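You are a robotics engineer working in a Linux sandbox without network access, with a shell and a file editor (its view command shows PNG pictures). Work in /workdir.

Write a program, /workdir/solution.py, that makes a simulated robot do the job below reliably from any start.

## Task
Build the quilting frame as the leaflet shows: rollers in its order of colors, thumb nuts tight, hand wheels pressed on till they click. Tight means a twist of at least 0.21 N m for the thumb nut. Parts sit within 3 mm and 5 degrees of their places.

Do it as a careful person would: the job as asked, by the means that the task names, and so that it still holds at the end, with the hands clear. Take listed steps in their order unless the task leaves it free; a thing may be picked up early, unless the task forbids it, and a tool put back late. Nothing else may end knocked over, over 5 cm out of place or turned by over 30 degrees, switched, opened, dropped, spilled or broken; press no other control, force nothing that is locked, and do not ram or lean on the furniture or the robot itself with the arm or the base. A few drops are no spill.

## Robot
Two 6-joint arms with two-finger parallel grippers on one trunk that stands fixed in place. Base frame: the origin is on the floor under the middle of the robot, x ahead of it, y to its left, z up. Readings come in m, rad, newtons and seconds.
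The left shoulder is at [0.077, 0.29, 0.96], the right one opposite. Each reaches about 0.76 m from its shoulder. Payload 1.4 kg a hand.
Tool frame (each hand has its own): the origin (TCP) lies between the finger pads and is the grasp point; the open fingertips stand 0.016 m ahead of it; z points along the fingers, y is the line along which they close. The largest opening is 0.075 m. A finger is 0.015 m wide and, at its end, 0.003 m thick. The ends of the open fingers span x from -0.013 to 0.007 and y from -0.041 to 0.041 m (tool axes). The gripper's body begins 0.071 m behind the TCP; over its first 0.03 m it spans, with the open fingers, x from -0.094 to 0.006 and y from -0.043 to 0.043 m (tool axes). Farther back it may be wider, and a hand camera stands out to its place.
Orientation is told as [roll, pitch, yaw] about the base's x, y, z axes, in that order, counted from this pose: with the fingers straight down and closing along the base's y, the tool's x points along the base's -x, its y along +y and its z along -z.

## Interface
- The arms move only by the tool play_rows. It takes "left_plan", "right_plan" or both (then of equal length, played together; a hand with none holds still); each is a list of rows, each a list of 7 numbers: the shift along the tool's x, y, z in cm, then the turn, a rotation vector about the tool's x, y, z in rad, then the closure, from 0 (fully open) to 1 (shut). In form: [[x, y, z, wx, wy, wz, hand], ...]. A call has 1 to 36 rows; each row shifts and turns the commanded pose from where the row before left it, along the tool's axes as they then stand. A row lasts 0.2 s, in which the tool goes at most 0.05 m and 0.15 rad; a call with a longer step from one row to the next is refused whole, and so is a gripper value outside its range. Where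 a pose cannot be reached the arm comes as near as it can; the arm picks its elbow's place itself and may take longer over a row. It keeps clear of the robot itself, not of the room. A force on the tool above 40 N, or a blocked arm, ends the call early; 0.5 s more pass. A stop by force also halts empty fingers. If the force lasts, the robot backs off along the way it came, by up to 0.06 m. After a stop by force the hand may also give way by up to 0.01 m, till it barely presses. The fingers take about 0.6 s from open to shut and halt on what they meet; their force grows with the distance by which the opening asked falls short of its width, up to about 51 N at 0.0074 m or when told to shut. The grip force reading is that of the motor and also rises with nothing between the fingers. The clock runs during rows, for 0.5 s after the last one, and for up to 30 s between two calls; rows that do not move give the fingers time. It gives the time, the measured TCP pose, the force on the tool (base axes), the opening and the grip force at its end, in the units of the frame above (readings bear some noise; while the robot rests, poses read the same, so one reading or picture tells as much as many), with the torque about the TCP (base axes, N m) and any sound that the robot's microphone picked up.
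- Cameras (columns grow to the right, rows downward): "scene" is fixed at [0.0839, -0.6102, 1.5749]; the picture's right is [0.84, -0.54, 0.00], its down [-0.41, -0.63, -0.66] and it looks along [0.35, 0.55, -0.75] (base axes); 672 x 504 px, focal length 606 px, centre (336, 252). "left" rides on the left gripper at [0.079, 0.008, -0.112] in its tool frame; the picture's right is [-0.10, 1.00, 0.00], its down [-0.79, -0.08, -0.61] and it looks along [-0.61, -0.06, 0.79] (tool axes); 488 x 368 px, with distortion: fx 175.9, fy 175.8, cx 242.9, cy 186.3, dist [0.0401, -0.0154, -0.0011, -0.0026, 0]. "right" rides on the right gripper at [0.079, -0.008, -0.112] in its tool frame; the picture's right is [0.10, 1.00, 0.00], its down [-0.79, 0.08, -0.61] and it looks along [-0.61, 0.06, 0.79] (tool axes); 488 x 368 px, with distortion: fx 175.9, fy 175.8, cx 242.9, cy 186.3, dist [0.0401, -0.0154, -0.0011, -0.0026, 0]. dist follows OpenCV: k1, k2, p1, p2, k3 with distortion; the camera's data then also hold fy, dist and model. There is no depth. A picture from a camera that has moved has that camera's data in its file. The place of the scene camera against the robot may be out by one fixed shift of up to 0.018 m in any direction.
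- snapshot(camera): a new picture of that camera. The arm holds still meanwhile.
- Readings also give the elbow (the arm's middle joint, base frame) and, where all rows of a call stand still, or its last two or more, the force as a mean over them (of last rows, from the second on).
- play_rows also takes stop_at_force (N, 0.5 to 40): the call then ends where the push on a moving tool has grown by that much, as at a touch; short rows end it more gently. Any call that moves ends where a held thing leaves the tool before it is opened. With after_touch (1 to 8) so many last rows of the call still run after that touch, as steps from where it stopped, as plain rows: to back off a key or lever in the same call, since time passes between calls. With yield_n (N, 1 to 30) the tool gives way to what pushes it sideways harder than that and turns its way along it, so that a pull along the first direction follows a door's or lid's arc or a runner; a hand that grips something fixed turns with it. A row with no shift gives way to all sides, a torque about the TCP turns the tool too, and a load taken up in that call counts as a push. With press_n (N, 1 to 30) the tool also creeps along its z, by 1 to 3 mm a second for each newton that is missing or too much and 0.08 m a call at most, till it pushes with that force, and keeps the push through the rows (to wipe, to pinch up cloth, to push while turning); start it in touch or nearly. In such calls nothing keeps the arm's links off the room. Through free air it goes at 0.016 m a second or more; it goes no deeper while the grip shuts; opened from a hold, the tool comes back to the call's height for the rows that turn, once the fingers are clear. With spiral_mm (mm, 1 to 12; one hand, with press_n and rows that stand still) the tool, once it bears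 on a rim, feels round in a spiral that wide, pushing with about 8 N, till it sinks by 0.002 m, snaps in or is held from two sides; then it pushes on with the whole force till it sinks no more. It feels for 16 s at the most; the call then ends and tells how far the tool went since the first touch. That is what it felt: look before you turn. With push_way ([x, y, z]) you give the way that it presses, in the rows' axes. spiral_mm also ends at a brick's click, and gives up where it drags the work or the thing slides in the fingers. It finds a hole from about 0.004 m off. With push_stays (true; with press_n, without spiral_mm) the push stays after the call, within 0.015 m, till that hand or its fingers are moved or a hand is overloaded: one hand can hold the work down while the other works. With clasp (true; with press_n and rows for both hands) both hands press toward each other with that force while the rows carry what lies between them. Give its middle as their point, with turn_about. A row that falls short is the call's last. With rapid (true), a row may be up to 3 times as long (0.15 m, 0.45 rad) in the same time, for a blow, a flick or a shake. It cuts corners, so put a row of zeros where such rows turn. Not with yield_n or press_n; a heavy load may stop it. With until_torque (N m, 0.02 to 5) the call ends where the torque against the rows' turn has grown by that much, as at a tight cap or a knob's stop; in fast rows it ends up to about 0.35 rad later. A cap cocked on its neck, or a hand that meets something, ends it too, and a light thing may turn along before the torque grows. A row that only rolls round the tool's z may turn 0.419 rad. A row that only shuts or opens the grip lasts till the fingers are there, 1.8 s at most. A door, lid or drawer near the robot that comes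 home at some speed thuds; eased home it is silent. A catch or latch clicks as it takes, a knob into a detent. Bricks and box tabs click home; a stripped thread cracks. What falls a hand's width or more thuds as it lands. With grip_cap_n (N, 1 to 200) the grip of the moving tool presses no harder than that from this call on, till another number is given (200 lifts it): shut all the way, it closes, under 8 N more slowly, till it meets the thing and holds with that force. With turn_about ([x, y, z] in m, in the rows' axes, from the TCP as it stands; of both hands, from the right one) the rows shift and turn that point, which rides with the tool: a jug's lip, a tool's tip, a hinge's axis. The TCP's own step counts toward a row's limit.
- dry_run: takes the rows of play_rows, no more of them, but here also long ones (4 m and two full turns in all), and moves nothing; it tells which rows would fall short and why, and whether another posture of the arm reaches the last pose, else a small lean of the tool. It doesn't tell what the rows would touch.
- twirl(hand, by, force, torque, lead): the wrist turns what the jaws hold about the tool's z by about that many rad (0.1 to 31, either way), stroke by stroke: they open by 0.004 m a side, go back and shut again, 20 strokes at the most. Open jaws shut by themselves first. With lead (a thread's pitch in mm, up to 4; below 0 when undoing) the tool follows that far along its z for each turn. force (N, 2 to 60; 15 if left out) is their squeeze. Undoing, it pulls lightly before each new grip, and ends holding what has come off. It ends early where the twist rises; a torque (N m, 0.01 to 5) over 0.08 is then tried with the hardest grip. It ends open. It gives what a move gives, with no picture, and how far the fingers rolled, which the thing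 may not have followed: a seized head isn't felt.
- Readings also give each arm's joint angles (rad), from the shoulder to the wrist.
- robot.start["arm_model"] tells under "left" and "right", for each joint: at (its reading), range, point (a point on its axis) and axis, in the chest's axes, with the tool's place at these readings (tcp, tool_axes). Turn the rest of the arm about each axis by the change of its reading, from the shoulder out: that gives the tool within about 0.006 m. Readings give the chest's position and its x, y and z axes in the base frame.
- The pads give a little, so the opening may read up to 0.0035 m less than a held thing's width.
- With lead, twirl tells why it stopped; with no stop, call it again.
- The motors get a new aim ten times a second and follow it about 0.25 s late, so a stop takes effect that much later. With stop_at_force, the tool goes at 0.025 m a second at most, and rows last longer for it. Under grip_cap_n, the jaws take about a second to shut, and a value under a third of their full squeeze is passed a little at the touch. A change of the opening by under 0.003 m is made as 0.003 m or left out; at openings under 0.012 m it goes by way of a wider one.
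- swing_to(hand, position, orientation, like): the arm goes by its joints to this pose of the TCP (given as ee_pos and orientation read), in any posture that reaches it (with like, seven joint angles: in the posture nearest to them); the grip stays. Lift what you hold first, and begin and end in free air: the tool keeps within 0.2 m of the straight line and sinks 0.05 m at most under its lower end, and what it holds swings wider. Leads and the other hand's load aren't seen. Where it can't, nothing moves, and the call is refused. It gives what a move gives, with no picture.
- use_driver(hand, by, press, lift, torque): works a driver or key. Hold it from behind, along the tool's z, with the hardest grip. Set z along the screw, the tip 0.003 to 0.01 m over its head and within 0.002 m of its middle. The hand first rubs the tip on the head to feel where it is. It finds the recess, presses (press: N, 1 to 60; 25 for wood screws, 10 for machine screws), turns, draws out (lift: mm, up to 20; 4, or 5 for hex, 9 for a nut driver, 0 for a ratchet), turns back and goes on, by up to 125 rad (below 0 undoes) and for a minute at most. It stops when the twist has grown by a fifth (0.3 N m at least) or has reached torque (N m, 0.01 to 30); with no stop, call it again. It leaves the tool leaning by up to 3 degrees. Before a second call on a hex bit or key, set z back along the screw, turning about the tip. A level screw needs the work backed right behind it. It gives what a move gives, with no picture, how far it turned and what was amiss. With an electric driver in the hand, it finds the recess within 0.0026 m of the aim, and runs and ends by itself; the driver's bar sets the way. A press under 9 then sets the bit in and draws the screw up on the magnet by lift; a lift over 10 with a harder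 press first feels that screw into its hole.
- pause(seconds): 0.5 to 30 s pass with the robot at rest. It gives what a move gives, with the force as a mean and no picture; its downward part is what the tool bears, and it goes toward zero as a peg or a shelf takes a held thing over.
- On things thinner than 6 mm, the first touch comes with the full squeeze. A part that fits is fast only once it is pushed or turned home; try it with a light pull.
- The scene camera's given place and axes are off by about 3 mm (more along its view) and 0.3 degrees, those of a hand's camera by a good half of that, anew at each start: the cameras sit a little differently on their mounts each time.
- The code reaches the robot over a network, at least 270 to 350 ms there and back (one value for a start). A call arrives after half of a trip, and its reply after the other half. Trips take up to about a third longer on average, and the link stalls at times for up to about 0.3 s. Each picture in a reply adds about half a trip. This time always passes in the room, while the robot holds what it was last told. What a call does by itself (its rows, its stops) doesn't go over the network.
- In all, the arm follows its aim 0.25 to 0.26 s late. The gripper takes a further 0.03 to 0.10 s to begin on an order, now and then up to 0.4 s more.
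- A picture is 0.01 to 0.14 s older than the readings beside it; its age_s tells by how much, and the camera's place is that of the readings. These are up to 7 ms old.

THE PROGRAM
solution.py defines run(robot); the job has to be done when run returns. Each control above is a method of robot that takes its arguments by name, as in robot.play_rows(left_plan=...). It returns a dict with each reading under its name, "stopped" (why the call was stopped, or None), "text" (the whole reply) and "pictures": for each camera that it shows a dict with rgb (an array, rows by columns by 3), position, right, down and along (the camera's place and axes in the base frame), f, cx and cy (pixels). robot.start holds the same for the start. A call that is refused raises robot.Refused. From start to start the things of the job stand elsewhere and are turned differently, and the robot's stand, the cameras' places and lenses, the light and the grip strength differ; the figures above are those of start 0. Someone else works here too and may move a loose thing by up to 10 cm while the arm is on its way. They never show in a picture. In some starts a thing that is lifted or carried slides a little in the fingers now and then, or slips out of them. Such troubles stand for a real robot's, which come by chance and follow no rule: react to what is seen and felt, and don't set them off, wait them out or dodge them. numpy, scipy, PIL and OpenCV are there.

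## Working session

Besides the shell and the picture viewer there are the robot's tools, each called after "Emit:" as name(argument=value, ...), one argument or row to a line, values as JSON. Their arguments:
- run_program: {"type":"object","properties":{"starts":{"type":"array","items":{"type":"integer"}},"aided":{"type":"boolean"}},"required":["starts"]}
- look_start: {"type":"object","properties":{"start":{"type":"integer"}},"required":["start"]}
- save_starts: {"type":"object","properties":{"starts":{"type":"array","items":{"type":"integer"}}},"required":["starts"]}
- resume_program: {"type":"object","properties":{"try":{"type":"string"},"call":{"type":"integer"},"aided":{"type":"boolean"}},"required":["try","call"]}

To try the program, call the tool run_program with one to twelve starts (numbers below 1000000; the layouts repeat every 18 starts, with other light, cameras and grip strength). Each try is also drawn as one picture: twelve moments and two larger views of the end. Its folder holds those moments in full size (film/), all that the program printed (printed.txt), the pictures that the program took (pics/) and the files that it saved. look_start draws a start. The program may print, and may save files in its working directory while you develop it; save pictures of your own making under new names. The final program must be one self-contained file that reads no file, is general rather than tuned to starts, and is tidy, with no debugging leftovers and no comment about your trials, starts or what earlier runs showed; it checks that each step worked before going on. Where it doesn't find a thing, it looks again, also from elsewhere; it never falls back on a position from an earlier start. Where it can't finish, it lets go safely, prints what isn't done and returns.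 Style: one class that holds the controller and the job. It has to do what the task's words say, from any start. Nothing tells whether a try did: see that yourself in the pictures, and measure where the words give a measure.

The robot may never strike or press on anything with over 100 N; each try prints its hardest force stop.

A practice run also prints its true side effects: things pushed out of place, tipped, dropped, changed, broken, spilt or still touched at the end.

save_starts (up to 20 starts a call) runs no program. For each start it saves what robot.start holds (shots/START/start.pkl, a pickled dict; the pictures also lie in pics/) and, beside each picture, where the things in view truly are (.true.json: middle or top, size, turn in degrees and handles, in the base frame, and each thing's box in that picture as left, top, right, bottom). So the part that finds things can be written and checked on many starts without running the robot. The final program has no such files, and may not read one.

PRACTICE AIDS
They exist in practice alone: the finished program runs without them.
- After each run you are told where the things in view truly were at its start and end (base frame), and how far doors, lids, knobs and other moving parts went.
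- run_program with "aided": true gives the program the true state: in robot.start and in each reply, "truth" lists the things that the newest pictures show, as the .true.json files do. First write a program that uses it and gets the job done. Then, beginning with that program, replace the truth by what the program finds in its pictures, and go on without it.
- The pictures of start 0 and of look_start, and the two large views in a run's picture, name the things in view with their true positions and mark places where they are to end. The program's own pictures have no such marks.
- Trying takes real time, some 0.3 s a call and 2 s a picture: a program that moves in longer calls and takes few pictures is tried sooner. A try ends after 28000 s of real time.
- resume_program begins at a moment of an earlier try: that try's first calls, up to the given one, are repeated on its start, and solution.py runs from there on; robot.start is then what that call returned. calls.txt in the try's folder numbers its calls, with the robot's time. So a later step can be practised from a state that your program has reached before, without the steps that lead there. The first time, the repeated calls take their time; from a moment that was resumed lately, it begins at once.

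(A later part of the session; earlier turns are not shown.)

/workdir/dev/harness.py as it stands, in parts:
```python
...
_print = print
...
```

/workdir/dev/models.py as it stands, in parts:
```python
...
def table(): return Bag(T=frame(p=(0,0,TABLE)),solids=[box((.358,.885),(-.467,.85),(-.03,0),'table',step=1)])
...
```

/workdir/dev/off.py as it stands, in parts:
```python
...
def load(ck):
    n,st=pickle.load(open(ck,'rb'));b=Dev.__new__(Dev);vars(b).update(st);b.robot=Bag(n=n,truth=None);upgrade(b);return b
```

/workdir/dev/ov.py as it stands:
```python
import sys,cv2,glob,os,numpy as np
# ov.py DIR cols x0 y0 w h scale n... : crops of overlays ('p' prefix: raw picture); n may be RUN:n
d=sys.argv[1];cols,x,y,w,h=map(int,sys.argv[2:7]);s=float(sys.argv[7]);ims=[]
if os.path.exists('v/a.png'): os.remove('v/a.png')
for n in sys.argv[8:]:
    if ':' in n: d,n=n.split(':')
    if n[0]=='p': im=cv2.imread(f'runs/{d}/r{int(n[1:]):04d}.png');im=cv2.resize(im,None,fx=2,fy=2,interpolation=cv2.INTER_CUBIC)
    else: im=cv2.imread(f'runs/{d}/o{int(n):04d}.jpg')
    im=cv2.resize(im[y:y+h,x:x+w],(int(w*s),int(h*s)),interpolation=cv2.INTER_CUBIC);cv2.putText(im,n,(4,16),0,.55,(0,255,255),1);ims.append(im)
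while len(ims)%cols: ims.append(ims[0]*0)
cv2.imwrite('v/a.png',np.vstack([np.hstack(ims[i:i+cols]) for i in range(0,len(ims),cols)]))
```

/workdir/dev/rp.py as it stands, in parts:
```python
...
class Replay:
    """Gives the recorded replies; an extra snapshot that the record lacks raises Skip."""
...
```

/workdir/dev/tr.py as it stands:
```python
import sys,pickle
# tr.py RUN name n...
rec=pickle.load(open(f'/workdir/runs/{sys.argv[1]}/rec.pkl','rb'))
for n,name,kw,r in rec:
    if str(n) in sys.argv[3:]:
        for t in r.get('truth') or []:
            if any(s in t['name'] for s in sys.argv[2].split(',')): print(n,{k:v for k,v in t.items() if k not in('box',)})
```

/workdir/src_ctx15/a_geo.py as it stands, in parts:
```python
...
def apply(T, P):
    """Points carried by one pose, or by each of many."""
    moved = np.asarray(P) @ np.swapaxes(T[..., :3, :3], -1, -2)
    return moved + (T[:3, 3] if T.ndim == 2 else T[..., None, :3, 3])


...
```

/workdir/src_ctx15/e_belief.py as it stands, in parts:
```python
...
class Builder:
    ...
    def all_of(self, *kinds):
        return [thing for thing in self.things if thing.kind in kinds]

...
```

```bash
cd /workdir && sed -n 261,471p src/j_fit.py; cat src/z_run.py
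```

```text
        self.travel(arm, self.tool_for(arm, self.pose(self.base) @ fitting.approach[0] @ twin))
        backing = self.back_roller(helper, fitting)
        self.insert(arm, fitting, twin)
        self.heard = ""
        for force in (8, 15, 21, 27, 32, 36, 40, 44, 48, 52, 68, 84):
            base = self.pose(self.base)
            push = -force * base[:3, :3] @ fitting.way
            goal = self.tool_for(arm, base @ fitting.seat @ twin)
            courses = [(arm, [self.angles_for(arm, goal) + self.strain(arm, self.pose(wheel)[:3, 3], push)])]
            if backing is not None:
                tip = apply(base, (fitting.seat[0, 3], SHORT_END, AXLE_HEIGHT))
                courses.append((helper, [self.angles_for(helper, base @ backing) + self.strain(helper, tip, -push)]))
            self.play(courses, pace=0.003 if force < 60 else 0.045, still=2)
            self.say("press", force, "out %.1f" % (1e3 * self.out_of_seat(wheel, fitting, fitting.seat @ twin)), self.reply["right_ft_force"], self.reply["left_ft_force"], (gap(self.pose(arm.tool), goal) * U).round(1), backing is not None and (gap(self.pose(helper.tool), base @ backing) * U).round(1))  # DEV
            clicked = "snap" in self.heard or "click" in self.heard
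            if clicked or norm(gap(self.pose(arm.tool), goal)[:3]) > 0.012 + 0.0002 * force:
                break
        self.relax([arm, helper])
        self.loosen(self.base, spread(2, 0.7) * RESTING)
        self.withdraw([helper])
        self.look_at_held(arm)
        if not clicked:
            raise Trouble("the wheel does not click")

    # ------------------------------------------------------------ the whole job

    def lose(self, arm):
        """Takes note that what the hand held has fallen."""
        self.attach(arm.held, None, SLACK)
        arm.held.lost, arm.held = True, None

    def free_hands(self):
        """Gets both hands out of the work."""
        for arm in self.arms.values():
            if arm.held and not self.grips(arm):
                self.lose(arm)
            if not arm.held and arm.closure == 1:
                self.relax([arm])
                self.set_jaws([(arm, arm.opening + 2 * RELEASE_GAP)])
            self.withdraw([arm])

    def empty_hands(self):
        for arm in self.arms.values():
            if arm.held:
                self.park(self.other(arm))
                self.put_aside(arm)

    def put_aside(self, arm):
        """Lays what the hand holds on the table nearby, upright if the grasp allows."""
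        thing = arm.held
        drops, rests, tolls = self.free_places(thing, DROPS.get(thing.kind, []))
        away, beside = (norm((rests - self.pose(t))[:, :3, 3]) for t in (thing, self.base))
        tolls = tolls + 0.3 * away + 0.4 * (rests[:, 2, 2] < 0.9) + 0.5 * (beside < 0.22)
        drops, rests = ((poses[:, None] @ TWINS[thing.kind]).reshape(-1, 4, 4) for poses in (drops, rests))
        tools, tolls = self.tool_for(arm, drops), np.repeat(tolls, len(TWINS[thing.kind]))
        likely = np.argsort(tolls - self.judge(arm, tools, HOVER * UP))[:600]
        merit = np.min([self.judge(arm, tools[likely], HOVER * UP, jaws_for(arm.grasp, spare), self.obstacles())
                        for spare in (0, RELEASE_GAP)], 0)
        best = likely[np.argmax(merit - tolls[likely] - (merit < 0.15))]
        if merit.max() < 0.1 or tolls[best] > 5:
            raise Trouble(f"there is no place to put the {thing.kind} down")
        with self.trying(arm, tools[best]):
            self.set_down(arm, drops[best], rests[best])
        self.look_closely(thing)

    def find_fallen(self, thing, views, area):
        """Looks for a part in any way that it may lie on the table or the frame, or on its way into a seat."""
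        kind, base = thing.kind, self.pose(self.base)
        rests = [(rest, area) for rest in RESTS[kind]]
        hints = [base @ pose for fitting in itertools.chain(*self.stages) if fitting.kind == kind and not fitting.thing
                 for pose in (fitting.rest, *fitting.steps[4::2])]
        if kind != "base" and not self.base.lost:
            rests += [(shift(0, 0, height) @ rest, (base, (0.125, 0.135))) for height in FLOORS[1:] for rest in LIES[kind]]
        self.find([thing], views, rests, hints, RESTING if kind == "base" else 1, spare=2)

    def find_holders(self, views):
        """Fits the strip and the cradle afresh, and looks for them if the pictures do not show them near their places."""
        for holder in self.all_of("strip", "cradle"):
            trial = self.try_place(holder, holder.T, views)
            if holder.lost or trial.shown > 60 and trial.match < 0.25:
                holder.lost = True
                self.find([holder], views, [(RESTS[holder.kind][0], None)])
            elif trial.match > 0.45:
                self.attach(holder, None, spread(1.5, 0.7) * RESTING, trial.T)

    def look_closely(self, thing):
        """Checks a part from two sides and close by; only so does a nut or a wheel show which way up it lies."""
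        kind, found = thing.kind, self.pose(thing)
        points = apply(found, SKINS[kind])
        views = [self.view_of(points.mean(0), yaw, 0.22) for yaw in (-0.7, 0.7)]
        thing.lost = True
        views = [self.study(view) for view in views + [self.snap()]]
        trials = [self.try_place(thing, found, views, RESTING if kind == "base" else 1)]
        sunk = max(TABLE - apply(trials[0].T, SKINS[kind])[:, 2].min(), 0) * (kind != "base")
        trials[0].T = shift(0, 0, sunk) @ trials[0].T
        if kind in ROUND:
            trials[0].match -= 0.1 + 60 * sunk
            floors = {min(FLOORS, key=lambda height: abs(TABLE + height - points[:, 2].min()))}
            if kind == "washer" and max(floors) < CHEEK_TOP:
                floors |= {0, PLATE_TOP, RIB_TOP}
            for floor, rest in itertools.product(floors, LIES[kind]):
                for T in turn(Z, np.arange(0, 360, 30 if abs(rest[2, 2]) < 0.9 else 360) * DEG) @ rest:
                    middle = np.mean(points - apply(T, SKINS[kind]), 0)
                    trials.append(self.try_place(thing, shift(*middle[:2], TABLE + floor) @ T, views))
        best = max(trials, key=lambda trial: trial.match)
        self.say("CLOSELY", kind, best.T[:3, 3], best.T[2, :3], "%.2f first %.2f shown %.0f" % (best.match, trials[0].match, best.shown))  # DEV
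        if best.match > 0.35:
            self.attach(thing, None, 0.3 * ROUGH[kind] * RESTING, best.T)
            thing.lost = False
        return views

    def find_again(self, thing):
        """Looks for a lost thing, first round the place where it was last and then all over the table."""
        views, last = [], self.pose(thing)[:3, 3]
        for area in (last[2] > TABLE - 0.01 and (shift(*last), 0.16 + SIZES[thing.kind]), None, None):
            if area:
                fresh = [self.view_of(np.r_[last[:2], TABLE], yaw) for yaw in (-0.5, 0.5)]
                for arm in self.arms.values():
                    self.park(arm)
                fresh.append(self.snap())
            else:
                fresh = self.sweep(self.rng.uniform(-0.5, 0.5, 6))
            views += [self.study(view) for view in fresh]
            self.find_holders(views)
            for attempt in range(3):
                if attempt < 2:
                    self.find_fallen(thing, views, area)
                else:
                    self.search_for(thing.kind, views)
                if not thing.lost:
                    views += self.look_closely(thing)
                    if not thing.lost:
                        return

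    def take_stock(self, thing):
        """Notes if a part that was found again lies on the frame, or has even dropped into its seat."""
        local = inv(self.pose(self.base)) @ self.pose(thing)
        if np.abs(local[:2, 3]).max() < 0.14 and local[2, 3] > BOARD_TOP / 2:
            self.attach(thing, self.base, spread(1, 1))
        seat = self.seat_near(thing, 0.003)
        if seat and thing.kind != "wheel":
            self.confirm(None, thing, *seat)

    def recover(self):
        self.free_hands()
        if self.base.lost:
            self.find_again(self.base)
        if self.base.lost:
            raise Trouble("the frame is not to be found")
        self.empty_hands()
        for thing in self.things:
            if thing.lost and thing.kind in PARTS:
                self.find_again(thing)
                if not thing.lost:
                    self.take_stock(thing)

    def persist(self, action, *arguments, tries=7):
        """Does a step; after a mishap it puts things in order and tries again."""
        for attempt in range(tries):
            try:
                if attempt:
                    self.recover()
                return action(*arguments)
            except Trouble as trouble:
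                print(f"Mishap: {trouble}.")
                if attempt == tries - 1:
                    raise

    def arrange(self, stage):
        """Slides the frame to where the stage is easy; the last stage is done at its first place if may be."""
        for thing in self.loose(stage[-1].kind):
            if self.handiness(thing, self.pose(thing)) < 0.3:
                self.drag(thing)
        self.slide_frame(self.best_stand(stage, self.home if stage is self.stages[-1] else self.pose(self.base)))

    def install(self, fitting):
        if fitting.thing is None:
            self.put(fitting)
        if fitting.kind == "nut":
            self.tighten(fitting.thing)
        fitting.done = True

    def clear_hands(self):
        self.free_hands()
        self.empty_hands()
        for arm in self.arms.values():
            self.park(arm)

    def assemble(self):
        if not self.stages:
            self.survey()
        for stage in self.stages:
            if stage is not self.stages[0] and not any(fitting.done for fitting in stage):
                self.persist(self.arrange, stage)
            for fitting in stage:
                if not fitting.done:
                    self.persist(self.install, fitting)

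    def build(self):
        """Does the job, leaves the hands clear whatever comes of it, and tells what is not done."""
        for part in (self.assemble, self.clear_hands):
            try:
                if part == self.assemble or self.table:
                    part()
            except (Trouble, self.robot.Refused) as trouble:
                print(f"Giving up: {trouble}.")
        missing = [fitting.kind for stage in self.stages for fitting in stage if not fitting.done]
        if self.stages and not missing:
            print("The quilting frame is built.")
        else:
            print(f"Not done: {', '.join(missing) or 'all of the frame'}.")


def run(robot):
    Builder(robot).build()
```

```bash
cd /workdir && grep -n -i -E "mishap|CLOSELY|FIND|no longer" runs/034_start114/log.txt | cut -c1-260 | head -60; cat dev/q57.py; ls runs/034_start114/*.pkl
```

```text
646:PRINT Mishap: the nut is no longer in its place.
655:[490 t=1152 w=1494] CLOSELY nut [ 0.754 -0.314  0.74 ] [-0. -0.  1.] 0.77 first 0.61 shown 84
656:[490 t=1152 w=1494] FIND nut (array([ 0.754, -0.314,  0.74 ]), array([-0., -0.,  1.])) ['0.77/1.05', '0.52/0.74', '0.48/0.58', '0.45/0.55']
663:PRINT Mishap: the nut is no longer in its place.
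672:[503 t=1193 w=1532] CLOSELY nut [ 0.754 -0.314  0.74 ] [-0. -0.  1.] 0.78 first 0.61 shown 84
673:[503 t=1193 w=1532] FIND nut (array([ 0.754, -0.314,  0.74 ]), array([-0., -0.,  1.])) ['0.74/1.02', '0.52/0.73', '0.53/0.63', '0.48/0.58']
680:PRINT Mishap: the nut is no longer in its place.
689:[516 t=1235 w=1569] CLOSELY nut [ 0.754 -0.314  0.74 ] [-0. -0.  1.] 0.77 first 0.63 shown 84
690:[516 t=1235 w=1569] FIND nut (array([ 0.754, -0.314,  0.74 ]), array([-0., -0.,  1.])) ['0.77/1.05', '0.49/0.70', '0.55/0.66', '0.49/0.60']
697:PRINT Mishap: the nut is no longer in its place.
706:[529 t=1275 w=1606] CLOSELY nut [ 0.754 -0.314  0.74 ] [-0. -0.  1.] 0.78 first 0.65 shown 84
707:[529 t=1275 w=1606] FIND nut (array([ 0.754, -0.314,  0.74 ]), array([-0., -0.,  1.])) ['0.79/1.05', '0.51/0.72', '0.52/0.61', '0.49/0.59']
714:PRINT Mishap: the nut is no longer in its place.
723:[542 t=1318 w=1646] CLOSELY nut [ 0.754 -0.314  0.74 ] [-0. -0.  1.] 0.78 first 0.63 shown 84
724:[542 t=1318 w=1646] FIND nut (array([ 0.754, -0.314,  0.74 ]), array([-0., -0.,  1.])) ['0.78/1.05', '0.55/0.76', '0.45/0.55', '0.41/0.52']
731:PRINT Mishap: the nut is no longer in its place.
740:[555 t=1360 w=1687] CLOSELY nut [ 0.754 -0.314  0.74 ] [-0. -0.  1.] 0.78 first 0.63 shown 84
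741:[555 t=1360 w=1687] FIND nut (array([ 0.754, -0.314,  0.74 ]), array([-0., -0.,  1.])) ['0.78/1.05', '0.48/0.69', '0.51/0.64', '0.50/0.60']
748:PRINT Mishap: the nut is no longer in its place.
749:PRINT Giving up: the nut is no longer in its place.
exec(open('/workdir/dev/rp.py').read())
# q57.py RUN ck kind first last : plan view of a kind's paint from the pictures between two calls
run, ck, kind, first, last = sys.argv[1:6]
b = load(f'runs/{run}/ck_{ck}.pkl'); b.robot = Replay(run, 0); b.save_views = False
views = []
for n in sorted(b.robot.pics):
    if int(first) <= n <= int(last):
        b.robot.n = n - 1; cam = b.robot.by[n][2]['camera']
        k = max(m for m in b.robot.by if m < n and b.robot.by[m][1] == 'play_rows') if n > 1 else None
        if k: Builder.note(b, dict(b.robot.by[k][3]))
        views.append(b.snap(b.arms.get(cam)))
for v in views: b.study(v)
for v in views: b.prepare(v)
xs, ys = np.arange(b.table.near - 0.04, b.table.near + 0.5, .002), np.arange(-0.56, 0.66, .002)
solid = MARKS[kind][0]; c = solid.corners; planes = [b.table.T @ shift(0, 0, c[:, 2].min() + p * np.ptp(c[:, 2])) for p in (.3, .8)]
ims = []
for vs in [views] + [[v] for v in views[:3] + views[-1:]]:
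    share, seen = plan_view(vs, solid.paint, planes, xs, ys); im = np.dstack([share * 255] * 3); im[seen == 0] = (0, 0, 90); ims.append(im[::-1, ::-1])
cv2.imwrite('v/a.png', np.vstack([np.hstack([ims[0], ims[1]]), np.hstack([ims[2], ims[3]]), np.hstack([ims[4], 0 * ims[4]])]))
for m, T in b.propose(kind, RESTS[kind][0], views, 10, None):
    t = [t for t in b.all_of(kind) if t.lost][0]; tr = b.try_place(t, T, views)
    _print('%.2f' % m, T[:3, 3], 'match %.2f shown %.0f' % (tr.match, tr.shown), tr.T[:3, 3], b.could_rest(kind, tr.T))
runs/034_start114/ck_drag476.pkl
runs/034_start114/ck_drag490.pkl
runs/034_start114/ck_drag503.pkl
runs/034_start114/ck_drag516.pkl
runs/034_start114/ck_drag529.pkl
runs/034_start114/ck_drag542.pkl
runs/034_start114/ck_drag555.pkl
runs/034_start114/ck_k1.pkl
runs/034_start114/ck_k10.pkl
runs/034_start114/ck_k11.pkl
runs/034_start114/ck_k2.pkl
runs/034_start114/ck_k3.pkl
runs/034_start114/ck_k4.pkl
runs/034_start114/ck_k5.pkl
runs/034_start114/ck_k6.pkl
runs/034_start114/ck_k7.pkl
runs/034_start114/ck_k8.pkl
runs/034_start114/ck_k9.pkl
runs/034_start114/ck_lost481.pkl
runs/034_start114/ck_lost494.pkl
runs/034_start114/ck_lost507.pkl
runs/034_start114/ck_lost520.pkl
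runs/034_start114/ck_lost533.pkl
runs/034_start114/ck_lost546.pkl
runs/034_start114/ck_survey.pkl
runs/034_start114/rec.pkl
```

```bash
cd /workdir && sed -n 632,682p runs/034_start114/log.txt | cut -c1-330; ls runs/034_start114 | grep -E "o04[789]" 
```

```text
[471 t=1107 w=1434] look 471 left jump [-0.797 -0.79   0.27  -0.042 -0.02  -0.057] ba7/267 or9/178 bl9/51 ch6/35 ch4/57 ra6/52 ra4/35 wh10/69 nu7/25 nu6/18 nu8/36 nu9/7 wa6/6 wa7/17 held moved [-0.056  0.006  0.019 -0.02   0.037  0.02 ]
[472 t=1110 w=1442]   steer l err [ 1.2 -0.9  1.7 -0.3 -0.7  0.6] F [-2.3, 4.1, 2.0] z 108.4
[473 t=1110 w=1444] look 473 left jump [ 0.063 -0.044  0.074 -0.041  0.013 -0.014] ba7/279 or9/177 bl9/51 ch6/32 ch4/54 ra6/51 ra4/31 wh9/70 nu7/23 nu6/17 nu8/34 nu9/7 wa5/6 wa7/19 held moved [ 0.023 -0.012 -0.045 -0.024 -0.11   0.024]
[473 t=1110 w=1444]   truth washer belief-true [ 0.4 12.7  0.6] yaw -9.7 [0.389, -0.125, 0.838] -11.0 1 [0.836, 0.839]
[474 t=1112 w=1449]   jaws [('l', 0.032, 0.0316, 0.0)]
[476 t=1115 w=1452] look 476 left jump [ 0.467  0.608 -1.127  0.1   -0.06   0.03 ] ba8/84 or8/193 bl9/61 ch5/25 ch5/47 ra8/54 ra5/40 cr6/20 wh7/137 nu9/25 nu7/19 nu9/33 nu7/9 wa4/4 wa6/7 wa7/22
[476 t=1115 w=1452] SEATED washer out 0.2 match 0.72 shown 22 paint 0.90
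[476 t=1115 w=1452]   truth washer belief-true [-0.9 13.6 -0.1] yaw -10.2 [0.389, -0.125, 0.828] -11.0 0 [0.827, 0.829]
[476 t=1115 w=1452] CHECKPOINT k11
[476 t=1115 w=1453] DRAG nut [ 0.754 -0.314  0.74 ]
[476 t=1115 w=1453] CHECKPOINT drag476
[476 t=1115 w=1453]   truth nut belief-true [334.2  45.    0.1] yaw 0.5 [0.42, -0.359, 0.748] 23.0 0 [0.74, 0.757]
[476 t=1115 w=1455] PULL [ 0.754 -0.314  0.74 ] right stroke 0.026 tilt 60
[479 t=1133 w=1466] look 479 right jump [0. 0. 0. 0. 0. 0.] nu3/38
PRINT Mishap: the nut is no longer in its place.
[481 t=1137 w=1468]   jaws [('r', 0.01, 0.0099, 0.1)]
[481 t=1137 w=1468] CHECKPOINT lost481
[487 t=1152 w=1479] look 483 right jump [0. 0. 0. 0. 0. 0.] 
[487 t=1152 w=1479] look 485 right jump [-0.535  0.111 -0.569 -0.013  0.156  0.06 ] ba7/17 ch8/12 cr5/5
[487 t=1152 w=1480] look 487 scene jump [ 0.016 -0.017 -0.015  0.001  0.     0.001] ba6/184 or7/18 bl8/20 ch7/68 ch7/115 ra7/73 ra5/107 cr8/22 wh7/17 st8/39 wh7/5 wh9/7 wh9/5 nu8/40 nu8/37 nu8/36 wa8/9 wa9/8 wa8/7 wa7/10
[490 t=1152 w=1492] look 488 scene jump [ 0.005 -0.014 -0.005  0.001  0.     0.001] ba6/185 or7/18 bl8/21 ch7/68 ch7/114 ra7/72 ra5/108 cr7/22 wh7/17 st8/39 wh7/4 wh9/8 wh9/5 nu8/40 nu8/37 nu8/36 wa7/9 wa9/8 wa8/7 wa7/10
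[490 t=1152 w=1492] look 489 scene jump [ 0.007 -0.007 -0.005  0.     0.     0.   ] ba6/185 or7/18 bl8/21 ch7/68 ch7/115 ra7/72 ra5/108 cr8/23 wh7/17 st8/40 wh7/4 wh9/8 wh9/5 nu8/40 nu8/37 nu8/36 wa7/9 wa9/8 wa7/7 wa7/10
[490 t=1152 w=1493] look 490 scene jump [ 0.006 -0.004 -0.005  0.     0.     0.   ] ba6/186 or6/18 bl8/20 ch7/68 ch7/115 ra7/71 ra5/108 cr8/23 wh8/17 st8/40 wh7/4 wh9/8 wh9/5 nu8/40 nu8/37 nu8/36 wa7/9 wa9/8 wa8/7 wa7/10
[490 t=1152 w=1494] CLOSELY nut [ 0.754 -0.314  0.74 ] [-0. -0.  1.] 0.77 first 0.61 shown 84
[490 t=1152 w=1494] FIND nut (array([ 0.754, -0.314,  0.74 ]), array([-0., -0.,  1.])) ['0.77/1.05', '0.52/0.74', '0.48/0.58', '0.45/0.55']
[490 t=1152 w=1494]   truth nut belief-true [334.1  45.    0.1] yaw -0.0 [0.42, -0.359, 0.748] 23.0 0 [0.74, 0.757]
[490 t=1152 w=1495] DRAG nut [ 0.754 -0.314  0.74 ]
[490 t=1152 w=1495] CHECKPOINT drag490
[490 t=1152 w=1495]   truth nut belief-true [334.1  45.    0.1] yaw -0.0 [0.42, -0.359, 0.748] 23.0 0 [0.74, 0.757]
[490 t=1152 w=1496] PULL [ 0.754 -0.314  0.74 ] right stroke 0.026 tilt 60
[492 t=1174 w=1503] look 492 right jump [0. 0. 0. 0. 0. 0.] nu3/35
PRINT Mishap: the nut is no longer in its place.
[494 t=1177 w=1505]   jaws [('r', 0.01, 0.0099, 0.0)]
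[494 t=1177 w=1505] CHECKPOINT lost494
[500 t=1193 w=1516] look 496 right jump [0. 0. 0. 0. 0. 0.] 
[500 t=1193 w=1516] look 498 right jump [-0.615  0.143 -0.341  0.028  0.136  0.101] ba7/16 ch6/4
[500 t=1193 w=1516] look 500 scene jump [ 0.005 -0.002 -0.005  0.     0.     0.   ] ba6/185 or6/18 bl8/20 ch7/68 ch7/114 ra7/72 ra5/108 cr8/24 wh7/17 st8/41 wh7/5 wh9/8 wh9/5 nu8/40 nu8/37 nu8/36 wa7/9 wa9/8 wa8/7 wa7/10
[503 t=1193 w=1530] look 501 scene jump [-0.002 -0.004 -0.004  0.     0.    -0.   ] ba6/185 or6/18 bl8/20 ch7/69 ch7/113 ra7/72 ra5/108 cr8/22 wh7/17 st8/41 wh7/5 wh9/8 wh9/5 nu8/40 nu8/37 nu8/36 wa7/9 wa9/8 wa8/7 wa7/10
[503 t=1193 w=1530] look 502 scene jump [ 0.003 -0.003 -0.004  0.     0.     0.   ] ba6/186 or6/18 bl8/20 ch7/69 ch7/113 ra7/72 ra5/108 cr7/23 wh7/17 st8/40 wh7/5 wh9/8 wh9/5 nu8/40 nu8/37 nu8/36 wa8/9 wa9/8 wa8/7 wa7/10
[503 t=1193 w=1531] look 503 scene jump [ 0.002 -0.003 -0.003  0.     0.     0.   ] ba6/186 or6/18 bl8/20 ch7/69 ch7/112 ra7/72 ra5/108 cr8/23 wh7/17 st8/40 wh7/5 wh9/8 wh9/5 nu8/40 nu8/37 nu8/36 wa8/9 wa9/8 wa8/7 wa7/10
[503 t=1193 w=1532] CLOSELY nut [ 0.754 -0.314  0.74 ] [-0. -0.  1.] 0.78 first 0.61 shown 84
[503 t=1193 w=1532] FIND nut (array([ 0.754, -0.314,  0.74 ]), array([-0., -0.,  1.])) ['0.74/1.02', '0.52/0.73', '0.53/0.63', '0.48/0.58']
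[503 t=1193 w=1532]   truth nut belief-true [334.1  45.    0.1] yaw -0.0 [0.42, -0.359, 0.748] 23.0 0 [0.74, 0.757]
[503 t=1193 w=1533] DRAG nut [ 0.754 -0.314  0.74 ]
[503 t=1193 w=1533] CHECKPOINT drag503
[503 t=1193 w=1533]   truth nut belief-true [334.1  45.    0.1] yaw -0.0 [0.42, -0.359, 0.748] 23.0 0 [0.74, 0.757]
[503 t=1193 w=1535] PULL [ 0.754 -0.314  0.74 ] right stroke 0.026 tilt 60
[505 t=1216 w=1542] look 505 right jump [0. 0. 0. 0. 0. 0.] nu3/36
PRINT Mishap: the nut is no longer in its place.
[507 t=1219 w=1543]   jaws [('r', 0.01, 0.0099, 0.1)]
[507 t=1219 w=1543] CHECKPOINT lost507
o0471.jpg
o0473.jpg
o0476.jpg
o0479.jpg
o0483.jpg
o0485.jpg
o0487.jpg
o0488.jpg
o0489.jpg
o0490.jpg
o0492.jpg
o0496.jpg
o0498.jpg
```

```bash
cd /workdir && python3 dev/ov.py 034_start114 2 0 0 976 736 0.8 479 492 483 485; ls runs/034_start114/pics | grep -E "^(479|0479|492)"
```

```text
492_left.json
492_left.png
```

View /workdir/v/a.png

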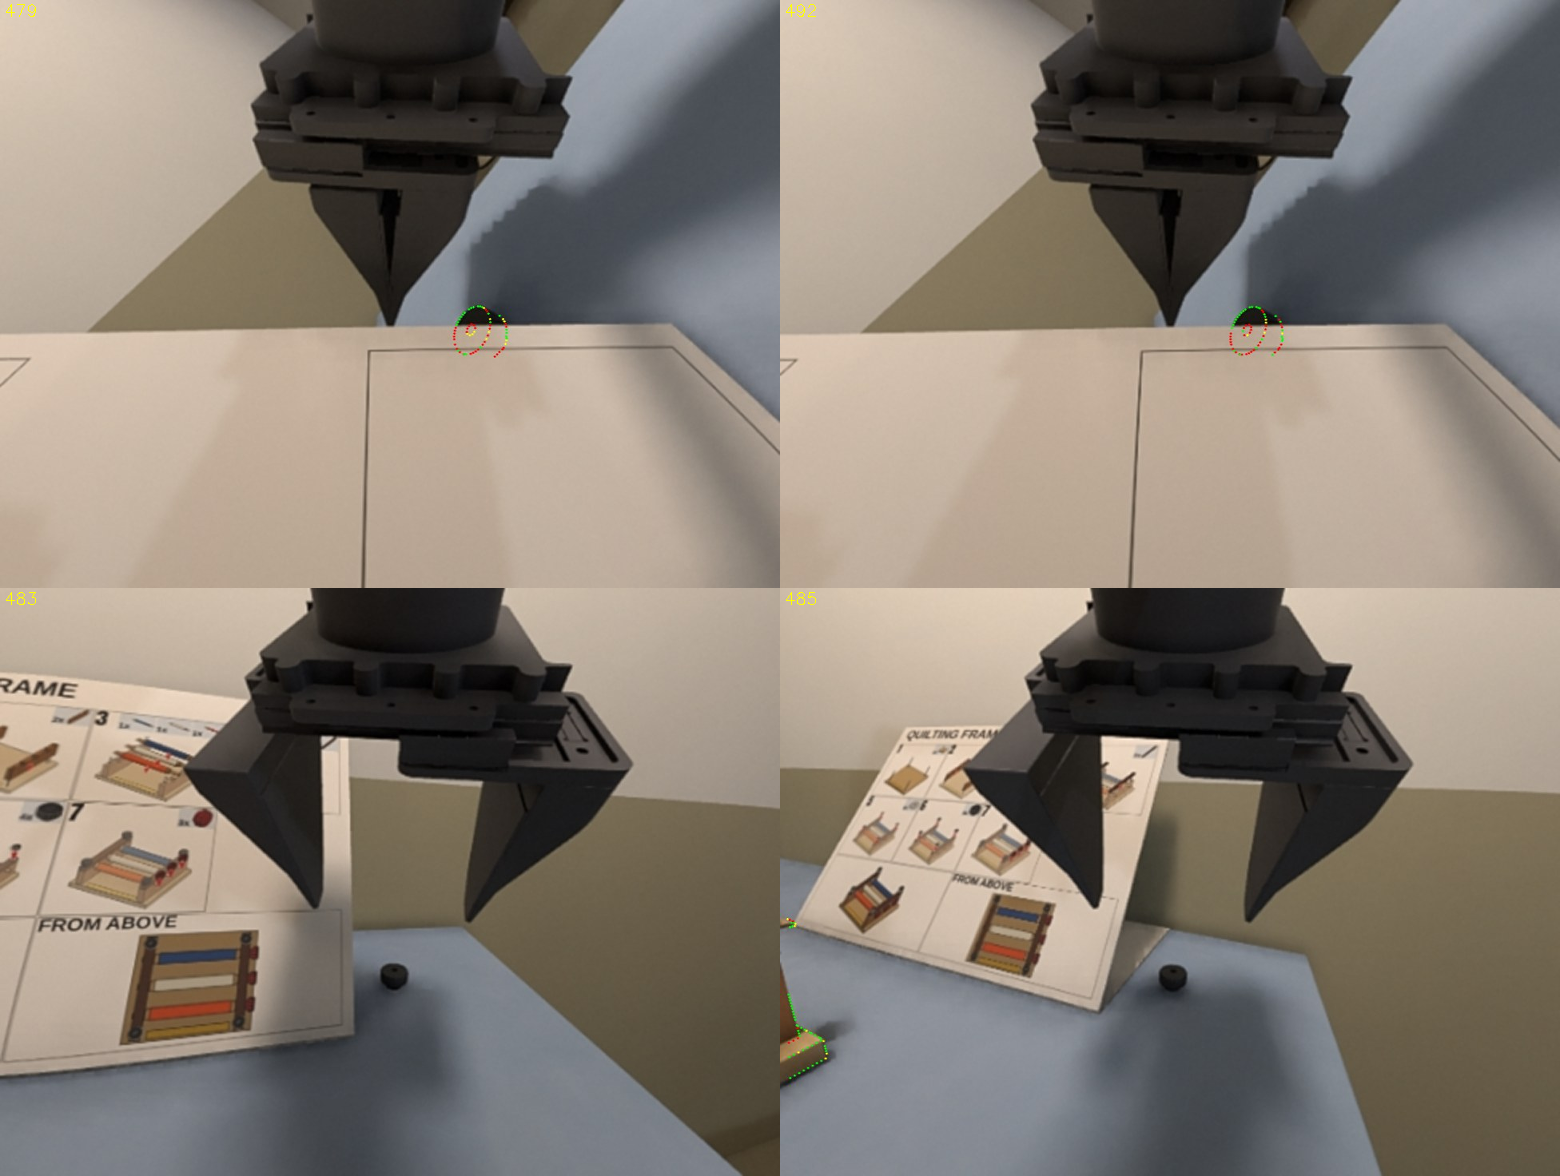

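```bash
cd /workdir && cat dev/off.py dev/rp.py; cat > dev/q58.py <<'E'
exec(open('/workdir/dev/rp.py').read())
b = load('runs/034_start114/ck_drag476.pkl')
lf = b.all_of('leaflet')[0]
_print(lf.T.round(3)); _print(b.table.T.round(3), b.table.near)
_print(apply(b.table.T, b.table.fence[-1].corners).round(3))
_print(b.table.backdrop[-1] is b.table.fence[-1], len(b.table.backdrop))
r = Replay('034_start114', 0)
for n in (479,):
    p = r.by[n]
    _print(p[1], p[2])
import pickle
E
python3 dev/q58.py; python3 dev/tr.py 034_start114 leaflet 1 3 5; head -40 runs/034_start114/log.txt | cut -c1-250
```

```text
import os,sys,glob
os.chdir('/workdir/v')
src=''.join(open(f).read() for f in sorted(glob.glob('/workdir/src/[a-y]_*.py')))+open('/workdir/dev/harness.py').read()
exec(compile(src,'all','exec'))
os.chdir('/workdir')
def load(ck):
    n,st=pickle.load(open(ck,'rb'));b=Dev.__new__(Dev);vars(b).update(st);b.robot=Bag(n=n,truth=None);upgrade(b);return b
exec(open('/workdir/dev/off.py').read())
def pictures(run):
    rec=pickle.load(open(f'/workdir/runs/{run}/rec.pkl','rb'))
    files=[f for f in sorted(glob.glob(f'/workdir/runs/{run}/pics/*.png'),key=lambda f:int(os.path.basename(f).split('_')[0])) if not os.path.basename(f).startswith('000_')]
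    snaps=[r for r in rec if r[1]=='snapshot']; assert len(snaps)<=len(files),(len(snaps),len(files))
    files=files[len(files)-len(snaps):]
    return rec,{r[0]:f for r,f in zip(snaps,files)}
def picture(f):
    p=json.load(open(f[:-4]+'.json')); p['rgb']=cv2.imread(f)[...,::-1]; return p
class Done(Exception): pass
class Replay:
    """Gives the recorded replies; an extra snapshot that the record lacks raises Skip."""
    def __init__(s,run,n,last=10**9): s.all,s.pics=pictures(run); s.by={r[0]:r for r in s.all}; s.n=n; s.truth=None; s.rec=[]; s.last=last; s.Refused=Done
    def next(s,name):
        s.n+=1
        if s.n>s.last or s.n not in s.by: raise Done()
        n,nm,kw,r=s.by[s.n]; assert nm==name,(s.n,nm,name)
        if r.get('truth'): s.truth=r['truth']
        return kw,dict(r)
    def snapshot(s,camera):
        kw,r=s.next('snapshot'); assert kw['camera']==camera; r['pictures']={camera:picture(s.pics[s.n])}; return r
    def play_rows(s,**k): return s.next('play_rows')[1]
[[ 1.    -0.028  0.001  0.701]
 [ 0.028  1.    -0.002 -0.049]
 [-0.001  0.002  1.     0.741]
 [ 0.     0.     0.     1.   ]]
[[ 1.    -0.009  0.     0.   ]
 [ 0.009  1.     0.     0.   ]
 [ 0.     0.     1.     0.74 ]
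 [ 0.     0.     0.     1.   ]] 0.3570000000000002
[[ 0.703 -0.268  0.74 ]
 [ 0.86  -0.265  1.012]
 [ 0.691  0.172  0.741]
 [ 0.848  0.175  1.013]
 [ 0.789 -0.266  0.69 ]
 [ 0.946 -0.262  0.962]
 [ 0.777  0.174  0.691]
 [ 0.934  0.178  0.963]]
True 2
snapshot {'camera': 'right'}
CK None
[1 t=0 w=4] TABLE 285 -1.25 0.3410000000000002
[16 t=37 w=55] look 11 left jump [-8.749  4.996 -1.266 -0.712 -2.637  1.799] ba8/486
[16 t=37 w=56] look 8 right jump [-5.724 19.626 -4.969  3.405 -5.027 -1.405] ba9/452
[16 t=37 w=56] look 1 scene jump [16.03   0.866  7.312 -0.152  0.08  -0.031] ba7/370
[16 t=37 w=56] look 16 scene jump [-0.04   0.129  0.994 -0.048  0.024 -0.004] ba7/365
[16 t=37 w=57] look 6 right jump [-1.49   0.13  -0.529 -0.03  -0.404  0.148] ba8/342
[16 t=37 w=57] look 13 left jump [ 0.277 -1.209  0.73   0.099 -0.23   0.229] ba8/273
[16 t=37 w=57] look 4 right jump [0. 0. 0. 0. 0. 0.] ba5/124
[16 t=37 w=57] look 15 left jump [0. 0. 0. 0. 0. 0.] 
[16 t=37 w=89] look 1 scene jump [ 2.448  8.841 10.132 -0.366  0.03  -0.107] ba8/279 le7/503 or8/91 bl7/56 ch6/168 ra10/121 ra10/104
[16 t=37 w=90] look 16 scene jump [-0.44   0.446  0.493 -0.035 -0.    -0.031] ba9/272 le7/502 or8/92 bl7/53 ch6/168 ra10/121 ra9/106
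[16 t=37 w=91] look 8 right jump [-13.855  20.17   -7.462   3.625  -5.376  -1.519] ba9/452 le1/128 or3/122 bl5/140 ch8/154 ra8/85 ra6/122
[16 t=37 w=93] look 11 left jump [-1.279 -2.368 -1.344 -0.582 -2.814  1.877] ba9/477 le1/93 or7/107 bl7/133 ch6/131 ra7/50 ra1/80
[16 t=37 w=94] look 6 right jump [-1.392  1.808  0.208 -0.07  -0.267  0.149] ba9/318 le0/57 or5/126 bl3/86 ch8/172 ra8/120 ra9/81
[16 t=37 w=95] look 13 left jump [ 1.36  -0.71   1.184 -0.025 -0.036  0.23 ] ba9/266 le1/136 or7/113 bl6/120 ch4/44 ra8/40 ra3/27
[16 t=37 w=96] look 4 right jump [ 1.495 -2.356  1.103  0.162  0.152 -0.244] ba7/67 le3/226 ch8/136 ra9/100 ra8/98
[16 t=37 w=96] look 15 left jump [0. 0. 0. 0. 0. 0.] ba6/4 le0/180 or9/132 bl8/140
[16 t=37 w=142] look 1 scene jump [ 3.271  8.243 10.129 -0.331  0.074 -0.062] ba9/257 le7/502 or9/78 bl9/42 ch6/169 ra10/122 ra10/105 cr7/51 wh9/49 st9/46 wh9/15 wh9/7 nu8/40 nu8/36 nu8/36 wa7/6 wa8/6 wa8/5 wa8/5
[16 t=37 w=143] look 16 scene jump [-0.373  0.328  0.36  -0.023 -0.001 -0.022] ba9/253 le7/502 or9/76 bl9/38 ch6/167 ra10/122 ra10/106 cr7/58 wh9/40 st8/39 wh9/16 wh9/6 nu8/39 nu8/37 nu8/36 wa5/6 wa8/6 wa7/4
[16 t=37 w=145] look 8 right jump [-14.009  20.938  -7.232   3.563  -5.347  -1.537] ba9/455 le1/129 or3/94 bl5/90 ch8/156 ra8/84 ra6/122 cr8/65 wh7/89 st8/44 wh9/15 wh8/19 wh10/5 wa6/7 wa8/10 wa7/8
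[16 t=37 w=147] look 11 left jump [-1.351 -2.062 -1.152 -0.611 -2.746  1.911] ba9/477 le1/94 or9/84 bl9/105 ch6/133 ra7/51 ra1/80 cr7/131 wh6/116 st9/37 wh9/36 wh9/18 wh7/12 nu6/13 wa7/4
[16 t=37 w=148] look 13 left jump [ 1.497 -0.674  0.773 -0.018 -0.05   0.236] ba9/265 le1/134 or8/88 bl8/95 ch5/43 ra8/40 ra2/26 cr8/153 wh8/98 st7/72 wh8/28 wh8/17 wh8/16 nu7/9 wa9/26 wa8/28 wa6/20
[16 t=37 w=149] look 6 right jump [-1.186  1.408  0.489 -0.049 -0.268  0.135] ba9/311 le1/58 or6/112 bl3/74 ch8/174 ra8/121 ra9/81 cr7/42 wh9/71 st7/27 wh7/6 wh9/9 nu8/45 wa7/7 wa7/6 wa8/5
[16 t=37 w=150] look 15 left jump [ 1.714  0.422  0.257 -0.277 -0.001  0.011] ba6/4 le0/178 or9/123 bl9/122 cr8/143 wh7/112 st8/101 wh6/26 wh6/29 wh8/21 wa8/25 wa9/37 wa8/20 wa6/14
[16 t=37 w=150] look 4 right jump [ 1.484 -2.807  1.165  0.166  0.205 -0.23 ] ba7/68 le3/225 ch8/137 ra9/99 ra8/98 nu8/32 nu8/25 nu8/18
[16 t=37 w=151] TABLE 225 0.0 0.3550000000000002
[33 t=103 w=194] look 1 scene jump [ 3.632  7.992 10.015 -0.319  0.081 -0.041] ba9/258 le7/504 or9/76 bl9/43 ch6/169 ra10/122 ra10/106 cr6/54 wh9/47 st8/49 wh9/16 wh9/8 nu8/40 nu8/37 nu8/36 wa6/6 wa8/6 wa7/5 wa8/5
[33 t=103 w=195] look 33 scene jump [-0.422  0.375  0.351 -0.025 -0.003 -0.025] ba9/260 le7/503 or9/77 bl9/35 ch6/168 ra10/122 ra10/106 cr7/59 wh9/39 st8/40 wh8/16 wh9/8 nu8/39 nu8/38 nu8/36 wa5/6 wa8/6
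[33 t=103 w=195] look 16 scene jump [-0.246  0.277  0.206 -0.015 -0.002 -0.016] ba9/255 le7/503 or9/76 bl9/38 ch6/167 ra10/122 ra9/105 cr7/60 wh9/40 st8/38 wh9/16 wh9/6 nu8/39 nu8/37 nu8/37 wa6/6 wa8/6 wa6/3
[33 t=103 w=195] look 28 left jump [-5.814  1.97  -0.794 -0.36  -2.491  1.777] ba8/386 le2/297 or8/80 bl8/87 ch5/39 cr7/95 wh6/86 st9/121 wh8/27 wh8/40 wh5/14 wa7/20 wa7/23 wa6/12 wa6/9
[33 t=103 w=196] look 8 right jump [-9.726 19.872 -7.316  3.554 -5.342 -1.506] ba9/452 le1/130 or3/92 bl5/88 ch8/154 ra8/84 ra6/122 cr7/65 wh7/92 st8/44 wh8/14 wh8/20 wh10/5 wa7/6 wa7/10 wa7/8
[33 t=103 w=198] look 11 left jump [-2.8    0.526 -0.766 -0.023 -0.363  0.084] ba9/477 le1/92 or8/86 bl9/107 ch6/129 ra8/51 ra1/79 cr7/133 wh6/122 st9/35 wh8/37 wh9/17 wh7/10 nu6/15 wa7/3
[33 t=103 w=199] look 23 right jump [-1.207  0.163  0.109 -0.059 -0.376 -0.042] ba9/395 le1/323 or6/70 bl3/37 ch6/165 ra6/78 ra7/92 cr6/26 wh7/35 st7/30 wh8/5 wh8/13 wa7/7 wa7/7 wa8/4 wa4/4
[33 t=103 w=200] look 30 left jump [ 0.823  0.129  0.759  0.139 -0.043  0.16 ] ba9/269 le1/220 or9/86 bl8/98 ch5/33 ra8/29 ra4/20 cr8/169 wh8/100 st7/82 wh7/24 wh4/11 wh7/15 wa9/37 wa8/28 wa7/21
[33 t=103 w=201] look 13 left jump [-0.673 -0.458  0.211  0.008 -0.107  0.142] ba9/267 le1/155 or8/88 bl7/95 ch5/42 ra8/40 ra2/26 cr8/150 wh8/99 st7/75 wh8/28 wh7/16 wh7/15 nu6/9 wa9/26 wa8/27 wa7/20
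[33 t=103 w=202] look 21 right jump [-0.71  -0.434  0.178  0.156 -0.402  0.017] ba9/339 le3/312 or7/25 ch8/150 ra9/105 ra10/102 cr8/35 wh8/11 nu8/40 nu7/30 nu6/32
[33 t=103 w=203] look 6 right jump [ 0.02   1.726 -0.055 -0.104  0.114  0.182] ba9/296 le1/56 or5/113 bl3/75 ch8/173 ra8/117 ra9/79 cr7/43 wh9/69 st7/28 wh7/7 wh8/8 nu7/45 wa7/7 wa8/6 wa7/6
[33 t=103 w=203] look 26 left jump [-3.278 -0.024 -1.607  0.002 -0.51   0.158] ba9/328 le2/337 or10/93 bl10/65 ch6/78 ra6/16 ra3/24 cr9/135 wh7/33 nu8/12 nu6/5 nu4/15
[33 t=103 w=204] look 19 right jump [ 0.411 -0.954  0.368  0.145  0.013 -0.226] ba8/106 le3/244 or6/46 bl8/10 ch8/197 ra9/82 ra10/108 cr7/21 wh8/4 wh9/9 nu7/35 nu8/27 nu7/33
```

```bash
cd /workdir && python3 dev/ov.py 034_start114 2 0 0 976 736 0.8 21 28 8 11; cat dev/ov.py; cat dev/tr.py
```

```text
import sys,cv2,glob,os,numpy as np
# ov.py DIR cols x0 y0 w h scale n... : crops of overlays ('p' prefix: raw picture); n may be RUN:n
d=sys.argv[1];cols,x,y,w,h=map(int,sys.argv[2:7]);s=float(sys.argv[7]);ims=[]
if os.path.exists('v/a.png'): os.remove('v/a.png')
for n in sys.argv[8:]:
    if ':' in n: d,n=n.split(':')
    if n[0]=='p': im=cv2.imread(f'runs/{d}/r{int(n[1:]):04d}.png');im=cv2.resize(im,None,fx=2,fy=2,interpolation=cv2.INTER_CUBIC)
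    else: im=cv2.imread(f'runs/{d}/o{int(n):04d}.jpg')
    im=cv2.resize(im[y:y+h,x:x+w],(int(w*s),int(h*s)),interpolation=cv2.INTER_CUBIC);cv2.putText(im,n,(4,16),0,.55,(0,255,255),1);ims.append(im)
while len(ims)%cols: ims.append(ims[0]*0)
cv2.imwrite('v/a.png',np.vstack([np.hstack(ims[i:i+cols]) for i in range(0,len(ims),cols)]))
import sys,pickle
# tr.py RUN name n...
rec=pickle.load(open(f'/workdir/runs/{sys.argv[1]}/rec.pkl','rb'))
for n,name,kw,r in rec:
    if str(n) in sys.argv[3:]:
        for t in r.get('truth') or []:
            if any(s in t['name'] for s in sys.argv[2].split(',')): print(n,{k:v for k,v in t.items() if k not in('box',)})
```

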